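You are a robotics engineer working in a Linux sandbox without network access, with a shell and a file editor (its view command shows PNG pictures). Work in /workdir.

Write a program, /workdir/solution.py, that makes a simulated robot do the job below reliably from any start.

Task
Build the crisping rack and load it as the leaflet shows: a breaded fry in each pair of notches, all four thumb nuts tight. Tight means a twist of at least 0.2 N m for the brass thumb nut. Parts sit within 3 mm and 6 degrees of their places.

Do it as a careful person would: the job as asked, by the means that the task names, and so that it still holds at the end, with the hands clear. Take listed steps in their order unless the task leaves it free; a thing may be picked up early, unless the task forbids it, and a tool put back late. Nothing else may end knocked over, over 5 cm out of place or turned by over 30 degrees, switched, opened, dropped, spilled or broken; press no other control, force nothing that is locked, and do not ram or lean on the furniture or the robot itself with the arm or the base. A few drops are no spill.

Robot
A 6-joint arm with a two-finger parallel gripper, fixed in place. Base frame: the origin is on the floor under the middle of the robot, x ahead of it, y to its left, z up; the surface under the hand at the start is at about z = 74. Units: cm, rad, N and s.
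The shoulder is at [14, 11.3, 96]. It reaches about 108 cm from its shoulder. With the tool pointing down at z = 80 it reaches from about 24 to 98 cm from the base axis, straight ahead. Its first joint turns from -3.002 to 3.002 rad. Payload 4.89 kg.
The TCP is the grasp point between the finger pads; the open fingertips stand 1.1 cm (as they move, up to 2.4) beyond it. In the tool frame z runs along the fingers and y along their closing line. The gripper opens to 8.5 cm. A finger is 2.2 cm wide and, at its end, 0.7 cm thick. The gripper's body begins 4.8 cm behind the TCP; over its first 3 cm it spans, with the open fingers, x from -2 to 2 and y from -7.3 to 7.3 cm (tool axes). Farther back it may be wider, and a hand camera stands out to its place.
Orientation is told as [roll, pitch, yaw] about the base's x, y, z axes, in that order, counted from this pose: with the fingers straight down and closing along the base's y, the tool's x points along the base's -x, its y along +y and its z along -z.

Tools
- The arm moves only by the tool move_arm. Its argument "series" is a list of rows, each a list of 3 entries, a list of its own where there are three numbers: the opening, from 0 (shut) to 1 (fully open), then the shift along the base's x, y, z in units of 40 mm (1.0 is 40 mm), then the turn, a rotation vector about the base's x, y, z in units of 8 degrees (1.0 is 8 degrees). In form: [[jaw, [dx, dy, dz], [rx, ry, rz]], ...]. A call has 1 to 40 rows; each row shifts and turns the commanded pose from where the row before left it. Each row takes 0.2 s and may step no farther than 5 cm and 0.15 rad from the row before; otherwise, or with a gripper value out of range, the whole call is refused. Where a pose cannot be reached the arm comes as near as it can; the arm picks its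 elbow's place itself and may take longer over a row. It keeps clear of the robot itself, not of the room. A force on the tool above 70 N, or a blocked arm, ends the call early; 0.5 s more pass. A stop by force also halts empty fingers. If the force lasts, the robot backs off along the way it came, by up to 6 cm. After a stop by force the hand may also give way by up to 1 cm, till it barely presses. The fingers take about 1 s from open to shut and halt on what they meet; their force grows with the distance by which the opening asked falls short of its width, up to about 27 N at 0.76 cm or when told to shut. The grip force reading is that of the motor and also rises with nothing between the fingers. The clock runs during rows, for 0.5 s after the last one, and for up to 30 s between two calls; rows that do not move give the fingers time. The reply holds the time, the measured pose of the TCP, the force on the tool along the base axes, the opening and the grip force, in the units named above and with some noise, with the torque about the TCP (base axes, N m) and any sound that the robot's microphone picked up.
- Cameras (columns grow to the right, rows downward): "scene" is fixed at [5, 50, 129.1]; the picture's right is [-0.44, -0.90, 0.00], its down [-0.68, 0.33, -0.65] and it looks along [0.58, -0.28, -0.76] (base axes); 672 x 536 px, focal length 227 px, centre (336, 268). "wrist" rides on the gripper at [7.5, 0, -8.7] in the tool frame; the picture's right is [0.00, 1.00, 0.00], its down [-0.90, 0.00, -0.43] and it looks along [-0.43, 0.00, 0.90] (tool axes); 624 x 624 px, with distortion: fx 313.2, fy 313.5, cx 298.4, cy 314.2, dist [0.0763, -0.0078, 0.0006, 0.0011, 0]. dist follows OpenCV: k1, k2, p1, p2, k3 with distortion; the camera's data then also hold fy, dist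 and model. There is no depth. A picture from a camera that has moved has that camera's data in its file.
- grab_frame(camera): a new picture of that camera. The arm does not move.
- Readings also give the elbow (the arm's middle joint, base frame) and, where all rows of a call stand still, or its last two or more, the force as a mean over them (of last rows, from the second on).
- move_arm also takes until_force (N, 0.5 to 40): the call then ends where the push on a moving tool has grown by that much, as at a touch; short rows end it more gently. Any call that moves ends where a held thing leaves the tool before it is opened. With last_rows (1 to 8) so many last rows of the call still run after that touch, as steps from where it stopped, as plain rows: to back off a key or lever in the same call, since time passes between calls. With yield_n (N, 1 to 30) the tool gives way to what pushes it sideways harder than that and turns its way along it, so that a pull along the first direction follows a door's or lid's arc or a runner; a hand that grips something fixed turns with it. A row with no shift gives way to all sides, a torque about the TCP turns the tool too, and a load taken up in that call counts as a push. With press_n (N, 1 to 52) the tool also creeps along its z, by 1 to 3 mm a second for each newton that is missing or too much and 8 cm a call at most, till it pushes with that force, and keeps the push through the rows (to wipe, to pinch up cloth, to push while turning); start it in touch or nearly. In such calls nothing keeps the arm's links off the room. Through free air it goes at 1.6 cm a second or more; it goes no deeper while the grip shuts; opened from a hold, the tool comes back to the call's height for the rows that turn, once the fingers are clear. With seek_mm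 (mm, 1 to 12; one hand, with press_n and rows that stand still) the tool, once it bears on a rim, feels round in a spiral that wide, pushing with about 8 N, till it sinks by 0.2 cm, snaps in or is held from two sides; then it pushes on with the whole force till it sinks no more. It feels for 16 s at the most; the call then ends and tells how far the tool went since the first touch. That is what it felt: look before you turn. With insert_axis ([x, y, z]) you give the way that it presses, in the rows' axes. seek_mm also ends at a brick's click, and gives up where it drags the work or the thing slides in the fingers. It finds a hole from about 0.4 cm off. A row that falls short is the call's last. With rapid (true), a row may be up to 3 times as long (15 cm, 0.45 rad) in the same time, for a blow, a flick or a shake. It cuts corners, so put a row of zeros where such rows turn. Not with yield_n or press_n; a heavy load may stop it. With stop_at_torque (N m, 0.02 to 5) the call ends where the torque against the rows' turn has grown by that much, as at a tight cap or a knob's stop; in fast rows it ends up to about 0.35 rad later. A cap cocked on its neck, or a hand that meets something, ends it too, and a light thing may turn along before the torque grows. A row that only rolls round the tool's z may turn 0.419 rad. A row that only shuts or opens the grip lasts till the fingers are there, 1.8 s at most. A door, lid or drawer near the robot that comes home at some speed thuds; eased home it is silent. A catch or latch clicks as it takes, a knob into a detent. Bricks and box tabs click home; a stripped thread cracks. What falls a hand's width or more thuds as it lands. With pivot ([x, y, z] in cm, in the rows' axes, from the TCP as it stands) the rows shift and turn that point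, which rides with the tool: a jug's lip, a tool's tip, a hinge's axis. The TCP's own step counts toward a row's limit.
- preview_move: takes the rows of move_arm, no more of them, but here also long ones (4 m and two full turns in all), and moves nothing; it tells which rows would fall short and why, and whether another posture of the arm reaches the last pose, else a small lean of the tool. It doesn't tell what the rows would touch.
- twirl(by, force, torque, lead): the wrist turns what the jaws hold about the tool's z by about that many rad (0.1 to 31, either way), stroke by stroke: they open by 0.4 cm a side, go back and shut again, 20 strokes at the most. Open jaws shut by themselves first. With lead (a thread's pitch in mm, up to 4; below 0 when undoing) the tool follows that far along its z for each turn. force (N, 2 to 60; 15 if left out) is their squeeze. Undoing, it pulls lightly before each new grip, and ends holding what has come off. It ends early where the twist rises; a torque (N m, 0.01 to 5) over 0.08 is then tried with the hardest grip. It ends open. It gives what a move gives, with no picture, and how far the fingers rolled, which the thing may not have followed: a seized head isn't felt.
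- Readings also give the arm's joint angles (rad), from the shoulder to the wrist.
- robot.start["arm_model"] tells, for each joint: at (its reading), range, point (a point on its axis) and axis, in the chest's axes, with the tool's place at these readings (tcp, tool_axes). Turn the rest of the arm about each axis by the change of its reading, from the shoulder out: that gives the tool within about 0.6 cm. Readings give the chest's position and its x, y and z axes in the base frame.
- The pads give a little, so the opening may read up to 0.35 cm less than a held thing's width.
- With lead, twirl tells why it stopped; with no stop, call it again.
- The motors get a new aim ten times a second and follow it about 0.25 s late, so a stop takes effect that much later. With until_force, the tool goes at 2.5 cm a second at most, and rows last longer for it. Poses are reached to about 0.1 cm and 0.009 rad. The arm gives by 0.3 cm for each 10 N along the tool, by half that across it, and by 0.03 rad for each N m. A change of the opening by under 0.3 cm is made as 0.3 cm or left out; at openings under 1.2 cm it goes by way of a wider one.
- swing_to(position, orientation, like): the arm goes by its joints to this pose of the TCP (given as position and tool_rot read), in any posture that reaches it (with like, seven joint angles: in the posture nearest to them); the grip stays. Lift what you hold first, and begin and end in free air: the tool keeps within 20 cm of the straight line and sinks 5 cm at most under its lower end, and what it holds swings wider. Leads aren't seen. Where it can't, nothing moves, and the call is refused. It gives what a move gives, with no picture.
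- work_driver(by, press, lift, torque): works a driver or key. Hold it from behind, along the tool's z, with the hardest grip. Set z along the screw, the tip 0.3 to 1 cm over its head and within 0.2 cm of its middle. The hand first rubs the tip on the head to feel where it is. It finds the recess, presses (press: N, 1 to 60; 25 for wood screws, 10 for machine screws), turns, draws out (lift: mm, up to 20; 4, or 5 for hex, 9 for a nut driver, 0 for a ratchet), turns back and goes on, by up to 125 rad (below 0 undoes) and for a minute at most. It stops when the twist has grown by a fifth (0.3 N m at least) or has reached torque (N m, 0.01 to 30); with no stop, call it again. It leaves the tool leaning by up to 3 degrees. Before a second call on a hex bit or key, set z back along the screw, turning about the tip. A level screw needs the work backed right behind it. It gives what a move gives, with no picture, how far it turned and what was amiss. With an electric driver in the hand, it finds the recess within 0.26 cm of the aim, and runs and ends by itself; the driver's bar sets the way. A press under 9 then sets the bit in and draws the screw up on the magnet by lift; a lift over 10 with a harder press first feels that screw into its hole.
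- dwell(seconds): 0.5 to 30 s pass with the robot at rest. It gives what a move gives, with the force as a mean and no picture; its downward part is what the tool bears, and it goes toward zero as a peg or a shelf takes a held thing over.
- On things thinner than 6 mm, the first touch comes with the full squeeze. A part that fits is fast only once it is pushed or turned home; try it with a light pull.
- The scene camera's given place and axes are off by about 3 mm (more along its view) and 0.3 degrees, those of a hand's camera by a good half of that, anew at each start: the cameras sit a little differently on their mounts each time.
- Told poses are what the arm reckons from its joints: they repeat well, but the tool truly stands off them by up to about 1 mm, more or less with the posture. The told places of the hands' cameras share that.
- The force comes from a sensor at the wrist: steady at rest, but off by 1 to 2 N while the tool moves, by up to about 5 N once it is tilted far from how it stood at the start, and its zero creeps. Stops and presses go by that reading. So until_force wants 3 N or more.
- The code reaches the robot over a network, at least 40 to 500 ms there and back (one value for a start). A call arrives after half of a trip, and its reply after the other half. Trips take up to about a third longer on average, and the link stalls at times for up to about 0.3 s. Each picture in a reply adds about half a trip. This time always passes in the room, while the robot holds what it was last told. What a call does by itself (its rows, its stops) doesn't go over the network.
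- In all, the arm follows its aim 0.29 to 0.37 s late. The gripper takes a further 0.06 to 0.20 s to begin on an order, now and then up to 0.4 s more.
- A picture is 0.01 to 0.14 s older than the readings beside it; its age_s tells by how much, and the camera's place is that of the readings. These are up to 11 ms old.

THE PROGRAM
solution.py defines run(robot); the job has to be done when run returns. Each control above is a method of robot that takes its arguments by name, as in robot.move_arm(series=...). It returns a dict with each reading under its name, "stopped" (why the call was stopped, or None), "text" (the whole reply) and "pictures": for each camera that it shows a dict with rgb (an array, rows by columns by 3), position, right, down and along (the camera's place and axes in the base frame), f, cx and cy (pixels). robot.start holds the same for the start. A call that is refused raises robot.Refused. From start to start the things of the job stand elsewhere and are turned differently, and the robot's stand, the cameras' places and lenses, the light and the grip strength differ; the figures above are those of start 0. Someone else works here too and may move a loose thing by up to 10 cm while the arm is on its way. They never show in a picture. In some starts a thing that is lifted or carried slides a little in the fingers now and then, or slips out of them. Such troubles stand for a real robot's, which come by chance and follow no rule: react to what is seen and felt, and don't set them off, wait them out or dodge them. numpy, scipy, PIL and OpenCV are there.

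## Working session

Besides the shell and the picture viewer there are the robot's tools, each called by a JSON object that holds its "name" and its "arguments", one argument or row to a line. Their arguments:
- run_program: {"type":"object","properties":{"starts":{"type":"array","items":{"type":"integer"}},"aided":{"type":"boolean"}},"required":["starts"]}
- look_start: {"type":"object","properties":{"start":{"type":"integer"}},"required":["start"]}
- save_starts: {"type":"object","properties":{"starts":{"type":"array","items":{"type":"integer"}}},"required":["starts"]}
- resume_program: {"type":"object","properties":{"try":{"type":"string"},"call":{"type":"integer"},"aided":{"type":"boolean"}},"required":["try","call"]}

Start 0 reads:
time: 0.0
position: [60.52, -22.18, 104.12]
tool_rot: [0.0, 0.0, 0.0]
ft_force: [0.0, 0.0, 0.0]
torque: [0.0, 0.0, 0.0]
finger_gap: 8.51
grip_force: 0.0
joint angles: [-0.616, 0.218, 0.0, 1.59, 1.808, 1.571, -0.616]
elbow: [13.9, -4.7, 137.49]
chest position: [-0.0, 0.01, 95.99]
chest axes: [[1.0, 0.0, 0.0], [0.0, 1.0, 0.0], [0.0, 0.0, 1.0]]
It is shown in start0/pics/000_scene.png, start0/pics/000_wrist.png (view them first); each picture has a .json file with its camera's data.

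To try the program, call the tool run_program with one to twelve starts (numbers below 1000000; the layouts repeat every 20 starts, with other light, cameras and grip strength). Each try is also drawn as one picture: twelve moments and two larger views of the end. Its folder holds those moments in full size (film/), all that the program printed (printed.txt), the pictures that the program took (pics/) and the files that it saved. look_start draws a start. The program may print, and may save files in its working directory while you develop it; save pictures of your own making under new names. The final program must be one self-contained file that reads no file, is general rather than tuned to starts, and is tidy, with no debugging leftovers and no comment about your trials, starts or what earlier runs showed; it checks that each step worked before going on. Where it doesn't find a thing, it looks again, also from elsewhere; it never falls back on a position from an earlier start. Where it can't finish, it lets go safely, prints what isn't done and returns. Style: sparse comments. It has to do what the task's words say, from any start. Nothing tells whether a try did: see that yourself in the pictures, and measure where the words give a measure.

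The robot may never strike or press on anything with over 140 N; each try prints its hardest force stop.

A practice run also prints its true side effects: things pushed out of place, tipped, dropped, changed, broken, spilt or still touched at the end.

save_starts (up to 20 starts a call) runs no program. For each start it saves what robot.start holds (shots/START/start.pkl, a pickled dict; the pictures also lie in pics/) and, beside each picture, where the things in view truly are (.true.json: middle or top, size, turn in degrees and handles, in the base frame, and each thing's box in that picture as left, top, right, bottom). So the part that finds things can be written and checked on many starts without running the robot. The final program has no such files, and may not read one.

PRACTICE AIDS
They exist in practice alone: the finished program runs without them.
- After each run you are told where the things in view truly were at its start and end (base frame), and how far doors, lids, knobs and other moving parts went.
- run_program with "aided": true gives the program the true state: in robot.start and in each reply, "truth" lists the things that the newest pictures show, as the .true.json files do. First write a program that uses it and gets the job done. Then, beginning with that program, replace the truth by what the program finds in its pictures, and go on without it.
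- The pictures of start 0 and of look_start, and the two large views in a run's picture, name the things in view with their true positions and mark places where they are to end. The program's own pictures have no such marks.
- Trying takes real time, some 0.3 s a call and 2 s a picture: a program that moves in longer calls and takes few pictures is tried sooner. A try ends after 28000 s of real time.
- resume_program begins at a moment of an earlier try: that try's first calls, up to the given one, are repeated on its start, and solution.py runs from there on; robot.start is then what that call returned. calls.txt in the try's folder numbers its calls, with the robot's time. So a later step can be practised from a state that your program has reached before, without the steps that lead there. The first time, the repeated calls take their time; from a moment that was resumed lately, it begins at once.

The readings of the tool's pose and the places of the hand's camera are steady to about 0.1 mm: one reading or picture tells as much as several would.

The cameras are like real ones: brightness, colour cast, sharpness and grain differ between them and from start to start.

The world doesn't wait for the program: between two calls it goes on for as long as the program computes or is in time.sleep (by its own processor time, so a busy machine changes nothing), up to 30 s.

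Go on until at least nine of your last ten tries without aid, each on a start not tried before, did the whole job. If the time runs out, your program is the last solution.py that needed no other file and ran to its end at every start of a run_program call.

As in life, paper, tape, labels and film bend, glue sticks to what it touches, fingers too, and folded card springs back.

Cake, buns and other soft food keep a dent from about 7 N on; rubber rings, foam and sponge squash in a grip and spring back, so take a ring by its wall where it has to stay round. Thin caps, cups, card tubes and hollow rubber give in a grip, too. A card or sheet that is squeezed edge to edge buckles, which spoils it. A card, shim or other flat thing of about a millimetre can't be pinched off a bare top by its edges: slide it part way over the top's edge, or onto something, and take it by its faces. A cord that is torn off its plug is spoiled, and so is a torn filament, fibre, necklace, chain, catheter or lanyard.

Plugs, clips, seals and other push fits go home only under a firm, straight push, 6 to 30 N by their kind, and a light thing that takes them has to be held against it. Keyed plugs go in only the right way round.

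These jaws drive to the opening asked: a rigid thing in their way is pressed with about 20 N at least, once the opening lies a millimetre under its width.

```bash
cd /workdir; ls -laR . | head -50; cat start0/pics/*.json; nproc; free -g; python3 -c "import cv2, scipy, numpy, sys; print(cv2.__version__, scipy.__version__, numpy.__version__, sys.version)"; pip list 2>/dev/null
```

```text
.:
total 16
drwxr-xr-x  4 agent agent 4096 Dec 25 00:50 .
drwxr-xr-x 22 root  root  4096 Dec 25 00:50 ..
drwxr-xr-x  2 agent agent 4096 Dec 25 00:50 pics
drwxr-xr-x  3 agent agent 4096 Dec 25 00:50 start0

./pics:
total 8
drwxr-xr-x 2 agent agent 4096 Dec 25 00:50 .
drwxr-xr-x 4 agent agent 4096 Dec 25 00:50 ..

./start0:
total 12
drwxr-xr-x 3 agent agent 4096 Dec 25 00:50 .
drwxr-xr-x 4 agent agent 4096 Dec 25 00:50 ..
drwxr-xr-x 2 agent agent 4096 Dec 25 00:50 pics

./start0/pics:
total 1020
drwxr-xr-x 2 agent agent   4096 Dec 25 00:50 .
drwxr-xr-x 3 agent agent   4096 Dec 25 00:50 ..
-rw-r--r-- 1 agent agent    191 Jan  1  1970 000_scene.json
-rw-r--r-- 1 agent agent 498753 Jan  1  1970 000_scene.png
-rw-r--r-- 1 agent agent    274 Jan  1  1970 000_wrist.json
-rw-r--r-- 1 agent agent 527851 Jan  1  1970 000_wrist.png
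{"position": [5.0, 50.0, 129.1], "right": [-0.4375, -0.8992, 0.0], "down": [-0.6843, 0.333, -0.6487], "along": [0.5833, -0.2838, -0.761], "f": 226.6, "cx": 336.0, "cy": 268.0, "age_s": 0.107}{"position": [52.99, -22.17, 112.83], "right": [-0.0006, 1.0, -0.0005], "down": [0.9029, 0.0008, 0.4297], "along": [0.4297, -0.0002, -0.9029], "f": 313.2, "cx": 298.4, "cy": 314.2, "fy": 313.5, "dist": [0.0763, -0.0078, 0.0006, 0.0011, 0], "model": "radial", "age_s": 0.076}2
               total        used        free      shared  buff/cache   available
Mem:               3           0           3           0           0           3
Swap:              0           0           0
4.12.0 1.16.1 2.3.5 3.13.15 (main, Aug  5 2026, 12:25:43) [GCC 15.3.0]
```

View /workdir/start0/pics/000_scene.png

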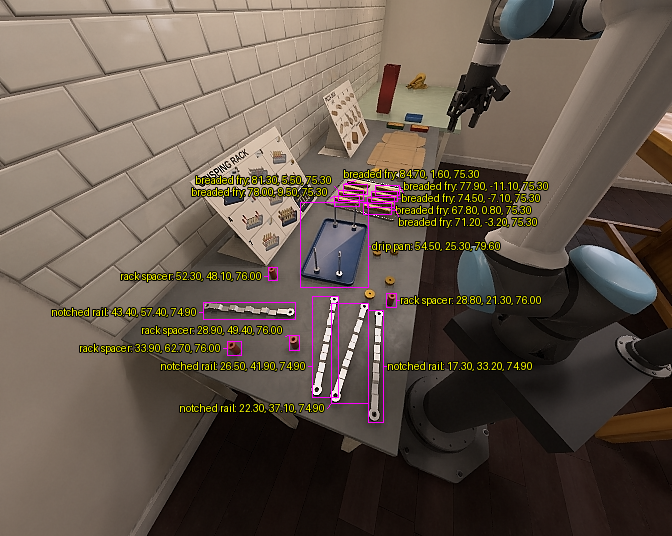

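View /workdir/start0/pics/000_wrist.png

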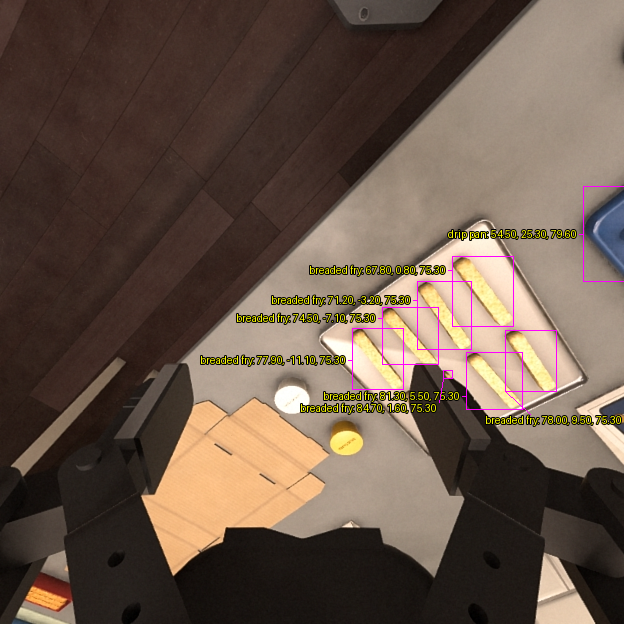

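{"name": "save_starts", "arguments": {
  "starts": [0,1,2,3,4,5,6,7,8,9,10,11,12,13,14,15,16,17,18,19]
}}

```text
shots/0: start.pkl, pics/000_scene.true.json, pics/000_wrist.true.json
shots/1: start.pkl, pics/000_scene.true.json, pics/000_wrist.true.json
shots/2: start.pkl, pics/000_scene.true.json, pics/000_wrist.true.json
shots/3: start.pkl, pics/000_scene.true.json, pics/000_wrist.true.json
shots/4: start.pkl, pics/000_scene.true.json, pics/000_wrist.true.json
shots/5: start.pkl, pics/000_scene.true.json, pics/000_wrist.true.json
shots/6: start.pkl, pics/000_scene.true.json, pics/000_wrist.true.json
shots/7: start.pkl, pics/000_scene.true.json, pics/000_wrist.true.json
shots/8: start.pkl, pics/000_scene.true.json, pics/000_wrist.true.json
shots/9: start.pkl, pics/000_scene.true.json, pics/000_wrist.true.json
shots/10: start.pkl, pics/000_scene.true.json, pics/000_wrist.true.json
shots/11: start.pkl, pics/000_scene.true.json, pics/000_wrist.true.json
shots/12: start.pkl, pics/000_scene.true.json, pics/000_wrist.true.json
shots/13: start.pkl, pics/000_scene.true.json, pics/000_wrist.true.json
shots/14: start.pkl, pics/000_scene.true.json, pics/000_wrist.true.json
shots/15: start.pkl, pics/000_scene.true.json, pics/000_wrist.true.json
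shots/16: start.pkl, pics/000_scene.true.json, pics/000_wrist.true.json
shots/17: start.pkl, pics/000_scene.true.json, pics/000_wrist.true.json
shots/18: start.pkl, pics/000_scene.true.json, pics/000_wrist.true.json
shots/19: start.pkl, pics/000_scene.true.json, pics/000_wrist.true.json
```

{"name": "look_start", "arguments": {
  "start": 1
}}

```text
time: 0.0
position: [42.09, 45.89, 104.45]
tool_rot: [0.0, 0.0, 0.0]
ft_force: [0.0, 0.0, 0.0]
torque: [0.0, 0.0, 0.0]
finger_gap: 8.53
grip_force: 0.0
joint angles: [0.672, 0.204, 0.0, 1.597, 1.801, 1.571, 0.672]
elbow: [12.3, 5.89, 137.59]
chest position: [-0.02, 0.0, 96.0]
chest axes: [[1.0, 0.0, 0.0], [0.0, 1.0, 0.0], [0.0, 0.0, 1.0]]
pictures: runs/002_start1/pics/000_scene.png, runs/002_start1/pics/000_wrist.png
```

```bash
cd /workdir; ls -R shots/0 runs; cat shots/0/pics/*.true.json; python3 -c "
import pickle
s=pickle.load(open('shots/0/start.pkl','rb'))
for k,v in s.items():
    if k=='pictures':
        for c,p in v.items(): print(c,{a:(b if a!='rgb' else b.shape) for a,b in p.items()})
    else: print(k,repr(v))
"
```

```text
runs:
002_start1

runs/002_start1:
pics

runs/002_start1/pics:
000_scene.json
000_scene.png
000_wrist.json
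000_wrist.png

shots/0:
pics
start.pkl

shots/0/pics:
000_scene.json
000_scene.png
000_scene.true.json
000_wrist.json
000_wrist.png
000_wrist.true.json
{"time_s": 0.0, "things": [{"name": "drip pan", "centre": [54.5, 25.3, 79.6], "size": [29.0, 17.0, 11.3], "yaw": -40.0, "tilt": 0, "foot_top_z": [74.0, 85.3], "box": [300, 202, 368, 287]}, {"name": "notched rail", "centre": [17.3, 33.2, 74.9], "size": [25.1, 2.1, 1.8], "yaw": -36.0, "tilt": 0, "foot_top_z": [74.0, 75.8], "box": [368, 310, 383, 422]}, {"name": "rack spacer", "centre": [28.9, 49.4, 76.0], "size": [1.9, 1.9, 4.0], "yaw": 177.0, "tilt": 0, "foot_top_z": [74.0, 78.0], "box": [289, 335, 299, 350]}, {"name": "notched rail", "centre": [22.3, 37.1, 74.9], "size": [25.1, 2.1, 1.8], "yaw": -46.0, "tilt": 0, "foot_top_z": [74.0, 75.8], "box": [331, 303, 368, 403]}, {"name": "rack spacer", "centre": [33.9, 62.7, 76.0], "size": [1.9, 1.9, 4.0], "yaw": 103.0, "tilt": 0, "foot_top_z": [74.0, 78.0], "box": [227, 341, 241, 355]}, {"name": "notched rail", "centre": [26.5, 41.9, 74.9], "size": [25.1, 2.1, 1.8], "yaw": -35.0, "tilt": 0, "foot_top_z": [74.0, 75.8], "box": [312, 296, 338, 397]}, {"name": "rack spacer", "centre": [52.3, 48.1, 76.0], "size": [1.9, 1.9, 4.0], "yaw": -71.0, "tilt": 0, "foot_top_z": [74.0, 78.0], "box": [268, 267, 277, 280]}, {"name": "notched rail", "centre": [43.4, 57.4, 74.9], "size": [25.1, 2.1, 1.8], "yaw": -121.0, "tilt": 0, "foot_top_z": [74.0, 75.8], "box": [203, 302, 295, 319]}, {"name": "rack spacer", "centre": [28.8, 21.3, 76.0], "size": [1.9, 1.9, 4.0], "yaw": 179.0, "tilt": 0, "foot_top_z": [74.0, 78.0], "box": [386, 293, 396, 307]}, {"name": "breaded fry", "centre": [67.8, 0.8, 75.3], "size": [1.8, 11.0, 1.8], "yaw": -47.0, "tilt": 0, "foot_top_z": [74.4, 76.2], "box": [363, 203, 391,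 214]}, {"name": "breaded fry", "centre": [71.2, -3.2, 75.3], "size": [1.8, 11.0, 1.8], "yaw": -51.0, "tilt": 0, "foot_top_z": [74.4, 76.2], "box": [367, 197, 394, 207]}, {"name": "breaded fry", "centre": [74.5, -7.1, 75.3], "size": [1.8, 11.0, 1.8], "yaw": -48.0, "tilt": 0, "foot_top_z": [74.4, 76.2], "box": [371, 191, 397, 201]}, {"name": "breaded fry", "centre": [77.9, -11.1, 75.3], "size": [1.8, 11.0, 1.8], "yaw": -52.0, "tilt": 0, "foot_top_z": [74.4, 76.2], "box": [375, 185, 399, 195]}, {"name": "breaded fry", "centre": [78.0, 9.5, 75.3], "size": [1.8, 11.0, 1.8], "yaw": -50.0, "tilt": 0, "foot_top_z": [74.4, 76.2], "box": [334, 196, 359, 206]}, {"name": "breaded fry", "centre": [81.3, 5.5, 75.3], "size": [1.8, 11.0, 1.8], "yaw": -46.0, "tilt": 0, "foot_top_z": [74.4, 76.2], "box": [338, 190, 363, 200]}, {"name": "breaded fry", "centre": [84.7, 1.6, 75.3], "size": [1.8, 11.0, 1.8], "yaw": -51.0, "tilt": 0, "foot_top_z": [74.4, 76.2], "box": [343, 184, 367, 194]}]}{"time_s": 0.0, "things": [{"name": "drip pan", "centre": [54.5, 25.3, 79.6], "size": [29.0, 17.0, 11.3], "yaw": -40.0, "tilt": 0, "foot_top_z": [74.0, 85.3], "box": [583, 186, 628, 281]}, {"name": "notched rail", "centre": [17.3, 33.2, 74.9], "size": [25.1, 2.1, 1.8], "yaw": -36.0, "tilt": 0, "foot_top_z": [74.0, 75.8]}, {"name": "rack spacer", "centre": [28.9, 49.4, 76.0], "size": [1.9, 1.9, 4.0], "yaw": 177.0, "tilt": 0, "foot_top_z": [74.0, 78.0]}, {"name": "notched rail", "centre": [22.3, 37.1, 74.9], "size": [25.1, 2.1, 1.8], "yaw": -46.0, "tilt": 0, "foot_top_z": [74.0, 75.8]}, {"name": "rack spacer", "centre": [33.9, 62.7, 76.0], "size": [1.9, 1.9, 4.0], "yaw": 103.0, "tilt": 0, "foot_top_z": [74.0, 78.0]}, {"name": "notched rail", "centre": [26.5, 41.9, 74.9], "size": [25.1, 2.1, 1.8], "yaw": -35.0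, "tilt": 0, "foot_top_z": [74.0, 75.8]}, {"name": "rack spacer", "centre": [52.3, 48.1, 76.0], "size": [1.9, 1.9, 4.0], "yaw": -71.0, "tilt": 0, "foot_top_z": [74.0, 78.0]}, {"name": "notched rail", "centre": [43.4, 57.4, 74.9], "size": [25.1, 2.1, 1.8], "yaw": -121.0, "tilt": 0, "foot_top_z": [74.0, 75.8]}, {"name": "rack spacer", "centre": [28.8, 21.3, 76.0], "size": [1.9, 1.9, 4.0], "yaw": 179.0, "tilt": 0, "foot_top_z": [74.0, 78.0]}, {"name": "breaded fry", "centre": [67.8, 0.8, 75.3], "size": [1.8, 11.0, 1.8], "yaw": -47.0, "tilt": 0, "foot_top_z": [74.4, 76.2], "box": [452, 256, 513, 326]}, {"name": "breaded fry", "centre": [71.2, -3.2, 75.3], "size": [1.8, 11.0, 1.8], "yaw": -51.0, "tilt": 0, "foot_top_z": [74.4, 76.2], "box": [417, 281, 471, 349]}, {"name": "breaded fry", "centre": [74.5, -7.1, 75.3], "size": [1.8, 11.0, 1.8], "yaw": -48.0, "tilt": 0, "foot_top_z": [74.4, 76.2], "box": [382, 307, 438, 364]}, {"name": "breaded fry", "centre": [77.9, -11.1, 75.3], "size": [1.8, 11.0, 1.8], "yaw": -52.0, "tilt": 0, "foot_top_z": [74.4, 76.2], "box": [352, 328, 403, 389]}, {"name": "breaded fry", "centre": [78.0, 9.5, 75.3], "size": [1.8, 11.0, 1.8], "yaw": -50.0, "tilt": 0, "foot_top_z": [74.4, 76.2], "box": [505, 330, 556, 391]}, {"name": "breaded fry", "centre": [81.3, 5.5, 75.3], "size": [1.8, 11.0, 1.8], "yaw": -46.0, "tilt": 0, "foot_top_z": [74.4, 76.2], "box": [466, 352, 522, 409]}, {"name": "breaded fry", "centre": [84.7, 1.6, 75.3], "size": [1.8, 11.0, 1.8], "yaw": -51.0, "tilt": 0, "foot_top_z": [74.4, 76.2], "box": [443, 370, 452, 378]}]}stopped None
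text 'time: 0.0\nposition: [60.52, -22.18, 104.12]\ntool_rot: [0.0, 0.0, 0.0]\nft_force: [0.0, 0.0, 0.0]\ntorque: [0.0, 0.0, 0.0]\nfinger_gap: 8.51\ngrip_force: 0.0\njoint angles: [-0.616, 0.218, 0.0, 1.59, 1.808, 1.571, -0.616]\nelbow: [13.9, -4.7, 137.49]\nchest position: [-0.0, 0.01, 95.99]\nchest axes: [[1.0, 0.0, 0.0], [0.0, 1.0, 0.0], [0.0, 0.0, 1.0]]'
time 0.0
position [60.52, -22.18, 104.12]
tool_rot [0.0, 0.0, 0.0]
ft_force [0.0, 0.0, 0.0]
torque [0.0, 0.0, 0.0]
finger_gap 8.51
grip_force 0.0
joint angles [-0.616, 0.218, 0.0, 1.59, 1.808, 1.571, -0.616]
elbow [13.9, -4.7, 137.49]
chest position [-0.0, 0.01, 95.99]
chest axes [[1.0, 0.0, 0.0], [0.0, 1.0, 0.0], [0.0, 0.0, 1.0]]
scene {'position': array([  5. ,  50. , 129.1]), 'right': array([-0.4375, -0.8992,  0.    ]), 'down': array([-0.6843,  0.333 , -0.6487]), 'along': array([ 0.5833, -0.2838, -0.761 ]), 'f': 226.6, 'cx': 336.0, 'cy': 268.0, 'age_s': 0.107, 'rgb': (536, 672, 3)}
wrist {'position': array([ 52.99, -22.17, 112.83]), 'right': array([-6.e-04,  1.e+00, -5.e-04]), 'down': array([9.029e-01, 8.000e-04, 4.297e-01]), 'along': array([ 4.297e-01, -2.000e-04, -9.029e-01]), 'f': 313.2, 'cx': 298.4, 'cy': 314.2, 'fy': 313.5, 'dist': array([ 0.0763, -0.0078,  0.0006,  0.0011,  0.    ]), 'model': 'radial', 'age_s': 0.076, 'rgb': (624, 624, 3)}
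arm_model {'at': [-0.61575, 0.21817, 0.0, 1.5893, 1.80834, 1.57115, -0.61628], 'range': [[-2.96706, 2.96706], [-1.65806, 1.95477], [0.0, 0.0], [0.03491, 2.86234], [-1.15192, 4.76475], [-2.96706, 2.96706], [-3.05433, 3.05433]], 'point': [[6.0, 0.0, 0.0], [13.97, 11.27, 0.0], [13.97, 11.27, 0.0], [13.92, -4.74, 41.49], [45.02, -26.75, 32.3], [52.36, -16.38, 32.3], [60.53, -22.17, 22.31]], 'axis': [[0.0, 0.0, 1.0], [0.5775, 0.8164, 0.0], [0.0, 0.0, 0.0], [0.5775, 0.8164, 0.0], [-0.5775, -0.8164, 0.0], [-0.8164, 0.5775, -0.0007], [0.0004, -0.0007, -1.0]], 'slides': [False, False, False, False, False, False, False], 'tcp': [60.53, -22.18, 8.1], 'tool_axes': [[-1.0, -0.0006, -0.0004], [-0.0006, 1.0, -0.0007], [0.0004, -0.0007, -1.0]]}
```

View /workdir/runs/002_start1/pics/000_scene.png

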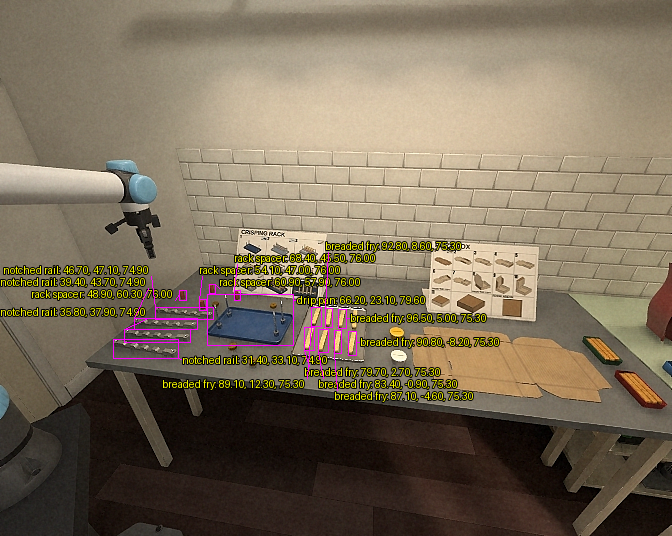

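View /workdir/runs/002_start1/pics/000_wrist.png

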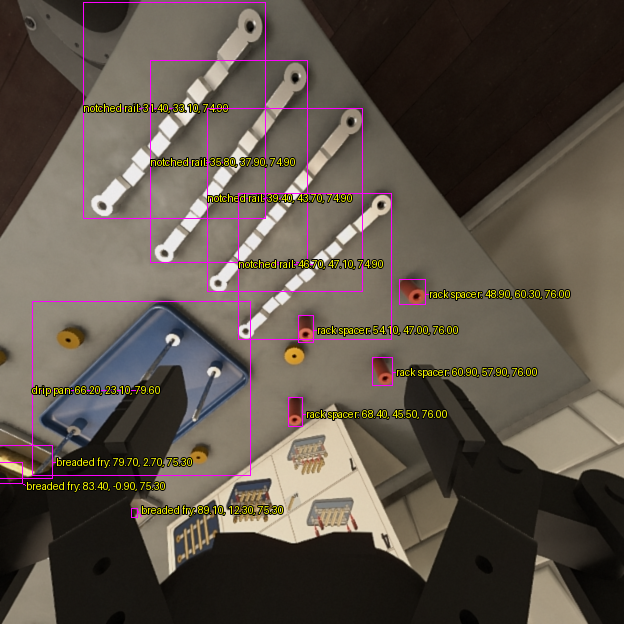

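```bash
cd /workdir; mkdir -p dev; cat > dev/mont.py <<'E'
import pickle, json, numpy as np, cv2
for cam in ('scene','wrist'):
    for b in range(0,20,6):
        ims=[]
        for i in range(b,min(b+6,20)):
            s=pickle.load(open(f'shots/{i}/start.pkl','rb'))
            im=s['pictures'][cam]['rgb'][:,:,::-1].copy()
            cv2.putText(im,str(i),(10,30),0,1,(0,255,0),2)
            ims.append(cv2.resize(im,(672,536)) if cam=='scene' else im)
        while len(ims)<6: ims.append(ims[0]*0)
        cv2.imwrite(f'dev/m_{cam}_{b}.jpg',np.vstack([np.hstack(ims[:3]),np.hstack(ims[3:])]))
for i in range(20):
    s=pickle.load(open(f'shots/{i}/start.pkl','rb'))
    t=json.load(open(f'shots/{i}/pics/000_scene.true.json'))['things']
    sc=s['pictures']['scene']
    print(i,s['position'],s['tool_rot'],'sh',s['arm_model']['point'][0],s['chest position'],'cam',sc['position'],sc['f'],sc['rgb'].shape, s['pictures']['wrist']['f'],s['pictures']['wrist']['rgb'].shape)
    from collections import Counter
    print('   ',Counter((x['name'],tuple(x['size']),x['foot_top_z'][0]) for x in t))
    print('   ',[ (x['centre'],x['yaw']) for x in t if x['name']=='drip pan'])
E
python3 dev/mont.py
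```

```text
0 [60.52, -22.18, 104.12] [0.0, 0.0, 0.0] sh [6.0, 0.0, 0.0] [-0.0, 0.01, 95.99] cam [  5.   50.  129.1] 226.6 (536, 672, 3) 313.2 (624, 624, 3)
    Counter({('breaded fry', (1.8, 11.0, 1.8), 74.4): 7, ('notched rail', (25.1, 2.1, 1.8), 74.0): 4, ('rack spacer', (1.9, 1.9, 4.0), 74.0): 4, ('drip pan', (29.0, 17.0, 11.3), 74.0): 1})
    [([54.5, 25.3, 79.6], -40.0)]
1 [42.09, 45.89, 104.45] [0.0, 0.0, 0.0] sh [6.0, 0.0, 0.0] [-0.02, 0.0, 96.0] cam [ 40.  -65.  145.1] 279.9 (536, 672, 3) 313.2 (624, 624, 3)
    Counter({('breaded fry', (1.8, 11.0, 1.8), 74.4): 7, ('notched rail', (25.1, 2.1, 1.8), 74.0): 4, ('rack spacer', (1.9, 1.9, 4.0), 74.0): 4, ('drip pan', (29.0, 17.0, 11.3), 74.0): 1})
    [([66.2, 23.1, 79.6], -48.0)]
2 [53.24, -17.55, 113.06] [0.0, -0.002, 0.0] sh [6.0, 0.0, 0.0] [0.0, 0.01, 95.99] cam [ 40.   65.  145.1] 225.2 (536, 672, 3) 313.2 (624, 624, 3)
    Counter({('breaded fry', (1.8, 11.0, 1.8), 74.4): 7, ('notched rail', (25.1, 2.1, 1.8), 74.0): 4, ('rack spacer', (1.9, 1.9, 4.0), 74.0): 4, ('drip pan', (29.0, 17.0, 11.3), 74.0): 1})
    [([54.5, 24.5, 79.6], -43.0)]
3 [22.7, 37.24, 113.61] [0.0, 0.0, -0.002] sh [6.0, 0.0, 0.0] [-0.01, -0.01, 95.99] cam [ 40.   50.  145.1] 238.9 (536, 672, 3) 313.2 (624, 624, 3)
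    Counter({('breaded fry', (1.8, 11.0, 1.8), 74.4): 7, ('notched rail', (25.1, 2.1, 1.8), 74.0): 4, ('rack spacer', (1.9, 1.9, 4.0), 74.0): 4, ('drip pan', (29.0, 17.0, 11.3), 74.0): 1})
    [([71.0, 26.3, 79.6], -44.0)]
4 [52.65, 28.79, 103.75] [0.0, -0.002, 0.0] sh [6.0, 0.0, 0.0] [-0.01, -0.0, 96.0] cam [ 40.  -65.  129.1] 266.7 (536, 672, 3) 313.2 (624, 624, 3)
    Counter({('breaded fry', (1.8, 11.0, 1.8), 74.4): 7, ('notched rail', (25.1, 2.1, 1.8), 74.0): 4, ('rack spacer', (1.9, 1.9, 4.0), 74.0): 4, ('drip pan', (29.0, 17.0, 11.3), 74.0): 1})
    [([47.8, 27.6, 79.6], -41.0)]
5 [25.89, 39.68, 109.02] [0.0, 0.0, 0.002] sh [6.0, 0.0, 0.0] [0.01, 0.0, 96.02] cam [ 40.01 -64.94 129.07] 312.4 (536, 672, 3) 313.2 (624, 624, 3)
    Counter({('breaded fry', (1.8, 11.0, 1.8), 74.4): 7, ('notched rail', (25.1, 2.1, 1.8), 74.0): 4, ('rack spacer', (1.9, 1.9, 4.0), 74.0): 4, ('drip pan', (29.0, 17.0, 11.3), 74.0): 1})
    [([56.0, 26.4, 79.6], -43.0)]
6 [46.32, -10.31, 107.87] [0.0, 0.0, 0.0] sh [6.0, 0.0, 0.0] [-0.01, -0.0, 96.0] cam [  5.   50.  129.1] 296.1 (536, 672, 3) 313.2 (624, 624, 3)
    Counter({('breaded fry', (1.8, 11.0, 1.8), 74.4): 7, ('notched rail', (25.1, 2.1, 1.8), 74.0): 4, ('rack spacer', (1.9, 1.9, 4.0), 74.0): 4, ('drip pan', (29.0, 17.0, 11.3), 74.0): 1})
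    [([68.8, 38.0, 79.6], -47.0)]
7 [33.71, 44.05, 106.45] [0.002, 0.0, 0.0] sh [6.0, 0.0, 0.0] [0.01, 0.0, 96.0] cam [ 40.   65.  129.1] 238.4 (536, 672, 3) 313.2 (624, 624, 3)
    Counter({('breaded fry', (1.8, 11.0, 1.8), 74.4): 7, ('notched rail', (25.1, 2.1, 1.8), 74.0): 4, ('rack spacer', (1.9, 1.9, 4.0), 74.0): 4, ('drip pan', (29.0, 17.0, 11.3), 74.0): 1})
    [([73.0, 32.3, 79.6], -45.0)]
8 [24.66, 44.15, 112.44] [0.0, 0.0, 0.0] sh [6.0, 0.0, 0.0] [-0.0, -0.01, 96.0] cam [ 22.   65.  129.1] 317.6 (536, 672, 3) 313.2 (624, 624, 3)
    Counter({('breaded fry', (1.8, 11.0, 1.8), 74.4): 7, ('notched rail', (25.1, 2.1, 1.8), 74.0): 4, ('rack spacer', (1.9, 1.9, 4.0), 74.0): 4, ('drip pan', (29.0, 17.0, 11.3), 74.0): 1})
    [([78.9, 27.1, 79.6], -45.0)]
9 [56.03, 0.56, 104.7] [0.0, 0.0, 0.0] sh [6.0, 0.0, 0.0] [0.0, -0.01, 96.02] cam [ 22.   65.  129.1] 225.2 (536, 672, 3) 313.2 (624, 624, 3)
    Counter({('breaded fry', (1.8, 11.0, 1.8), 74.4): 7, ('notched rail', (25.1, 2.1, 1.8), 74.0): 4, ('rack spacer', (1.9, 1.9, 4.0), 74.0): 4, ('drip pan', (29.0, 17.0, 11.3), 74.0): 1})
    [([52.8, 29.6, 79.6], -45.0)]
10 [56.27, 30.78, 105.09] [0.0, 0.0, 0.0] sh [6.0, 0.0, 0.0] [0.0, 0.01, 95.98] cam [  5.  -50.  145.1] 268.5 (536, 672, 3) 313.2 (624, 624, 3)
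    Counter({('breaded fry', (1.8, 11.0, 1.8), 74.4): 7, ('notched rail', (25.1, 2.1, 1.8), 74.0): 4, ('rack spacer', (1.9, 1.9, 4.0), 74.0): 4, ('drip pan', (29.0, 17.0, 11.3), 74.0): 1})
    [([57.9, 25.0, 79.6], -45.0)]
11 [36.07, 28.69, 109.57] [0.0, 0.0, 0.0] sh [6.0, 0.0, 0.0] [-0.0, 0.01, 96.0] cam [ 22.  -65.  145.1] 257.5 (536, 672, 3) 313.2 (624, 624, 3)
    Counter({('breaded fry', (1.8, 11.0, 1.8), 74.4): 7, ('notched rail', (25.1, 2.1, 1.8), 74.0): 4, ('rack spacer', (1.9, 1.9, 4.0), 74.0): 4, ('drip pan', (29.0, 17.0, 11.3), 74.0): 1})
    [([51.7, 17.7, 79.6], -138.0)]
12 [57.12, 1.01, 110.79] [0.0, -0.002, 0.0] sh [6.0, 0.0, 0.0] [-0.01, -0.0, 96.0] cam [  5.   50.  145.1] 262.8 (536, 672, 3) 313.2 (624, 624, 3)
    Counter({('breaded fry', (1.8, 11.0, 1.8), 74.4): 7, ('notched rail', (25.1, 2.1, 1.8), 74.0): 4, ('rack spacer', (1.9, 1.9, 4.0), 74.0): 4, ('drip pan', (29.0, 17.0, 11.3), 74.0): 1})
    [([52.3, 24.0, 79.6], -45.0)]
13 [54.78, 11.63, 107.38] [0.0, 0.0, 0.0] sh [6.0, 0.0, 0.0] [-0.01, 0.0, 96.0] cam [ 40.  -65.  145.1] 269.9 (536, 672, 3) 313.2 (624, 624, 3)
    Counter({('breaded fry', (1.8, 11.0, 1.8), 74.4): 8, ('notched rail', (25.1, 2.1, 1.8), 74.0): 4, ('rack spacer', (1.9, 1.9, 4.0), 74.0): 3, ('drip pan', (29.0, 17.0, 11.3), 74.0): 1})
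    [([70.2, 20.3, 79.6], -45.0)]
14 [39.39, 34.9, 102.82] [-0.002, 0.002, -0.002] sh [6.0, 0.0, 0.0] [0.0, 0.02, 96.0] cam [ 22.  -50.  129.1] 279.2 (536, 672, 3) 313.2 (624, 624, 3)
    Counter({('breaded fry', (1.8, 11.0, 1.8), 74.4): 7, ('notched rail', (25.1, 2.1, 1.8), 74.0): 4, ('rack spacer', (1.9, 1.9, 4.0), 74.0): 4, ('drip pan', (29.0, 17.0, 11.3), 74.0): 1})
    [([70.6, 33.6, 79.6], -51.0)]
15 [52.9, -8.81, 113.77] [0.0, 0.0, -0.002] sh [6.0, 0.0, 0.0] [0.01, 0.0, 96.0] cam [ 22.   65.  145.1] 300.7 (536, 672, 3) 313.2 (624, 624, 3)
    Counter({('breaded fry', (1.8, 11.0, 1.8), 74.4): 7, ('notched rail', (25.1, 2.1, 1.8), 74.0): 4, ('rack spacer', (1.9, 1.9, 4.0), 74.0): 4, ('drip pan', (29.0, 17.0, 11.3), 74.0): 1})
    [([63.7, 21.6, 79.6], -48.0)]
16 [59.95, 3.15, 104.69] [0.0, -0.001, 0.0] sh [6.0, 0.0, 0.0] [0.01, -0.0, 96.0] cam [ 22.   50.  145.1] 303.6 (536, 672, 3) 313.2 (624, 624, 3)
    Counter({('breaded fry', (1.8, 11.0, 1.8), 74.4): 7, ('notched rail', (25.1, 2.1, 1.8), 74.0): 4, ('rack spacer', (1.9, 1.9, 4.0), 74.0): 4, ('drip pan', (29.0, 17.0, 11.3), 74.0): 1})
    [([65.9, 23.7, 79.6], -44.0)]
17 [26.3, 37.7, 105.81] [0.0, 0.002, 0.0] sh [6.0, 0.0, 0.0] [-0.02, 0.0, 95.99] cam [ 22.   65.  129.1] 241.0 (536, 672, 3) 313.2 (624, 624, 3)
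    Counter({('breaded fry', (1.8, 11.0, 1.8), 74.4): 7, ('notched rail', (25.1, 2.1, 1.8), 74.0): 4, ('rack spacer', (1.9, 1.9, 4.0), 74.0): 4, ('drip pan', (29.0, 17.0, 11.3), 74.0): 1})
    [([59.3, 32.6, 79.6], -47.0)]
18 [49.69, 28.0, 111.83] [0.002, -0.002, -0.002] sh [6.0, 0.0, 0.0] [0.0, -0.01, 96.0] cam [ 22.   50.  129.1] 225.2 (536, 672, 3) 313.2 (624, 624, 3)
    Counter({('breaded fry', (1.8, 11.0, 1.8), 74.4): 7, ('notched rail', (25.1, 2.1, 1.8), 74.0): 4, ('rack spacer', (1.9, 1.9, 4.0), 74.0): 4, ('drip pan', (29.0, 17.0, 11.3), 74.0): 1})
    [([59.4, 24.0, 79.6], -45.0)]
19 [56.3, -26.4, 112.3] [0.0, 0.0, 0.002] sh [6.0, 0.0, 0.0] [0.01, 0.02, 95.99] cam [ 40.   65.  129.1] 348.4 (536, 672, 3) 313.2 (624, 624, 3)
    Counter({('breaded fry', (1.8, 11.0, 1.8), 74.4): 7, ('notched rail', (25.1, 2.1, 1.8), 74.0): 4, ('rack spacer', (1.9, 1.9, 4.0), 74.0): 4, ('drip pan', (29.0, 17.0, 11.3), 74.0): 1})
    [([58.1, -23.6, 79.6], -87.0)]
```

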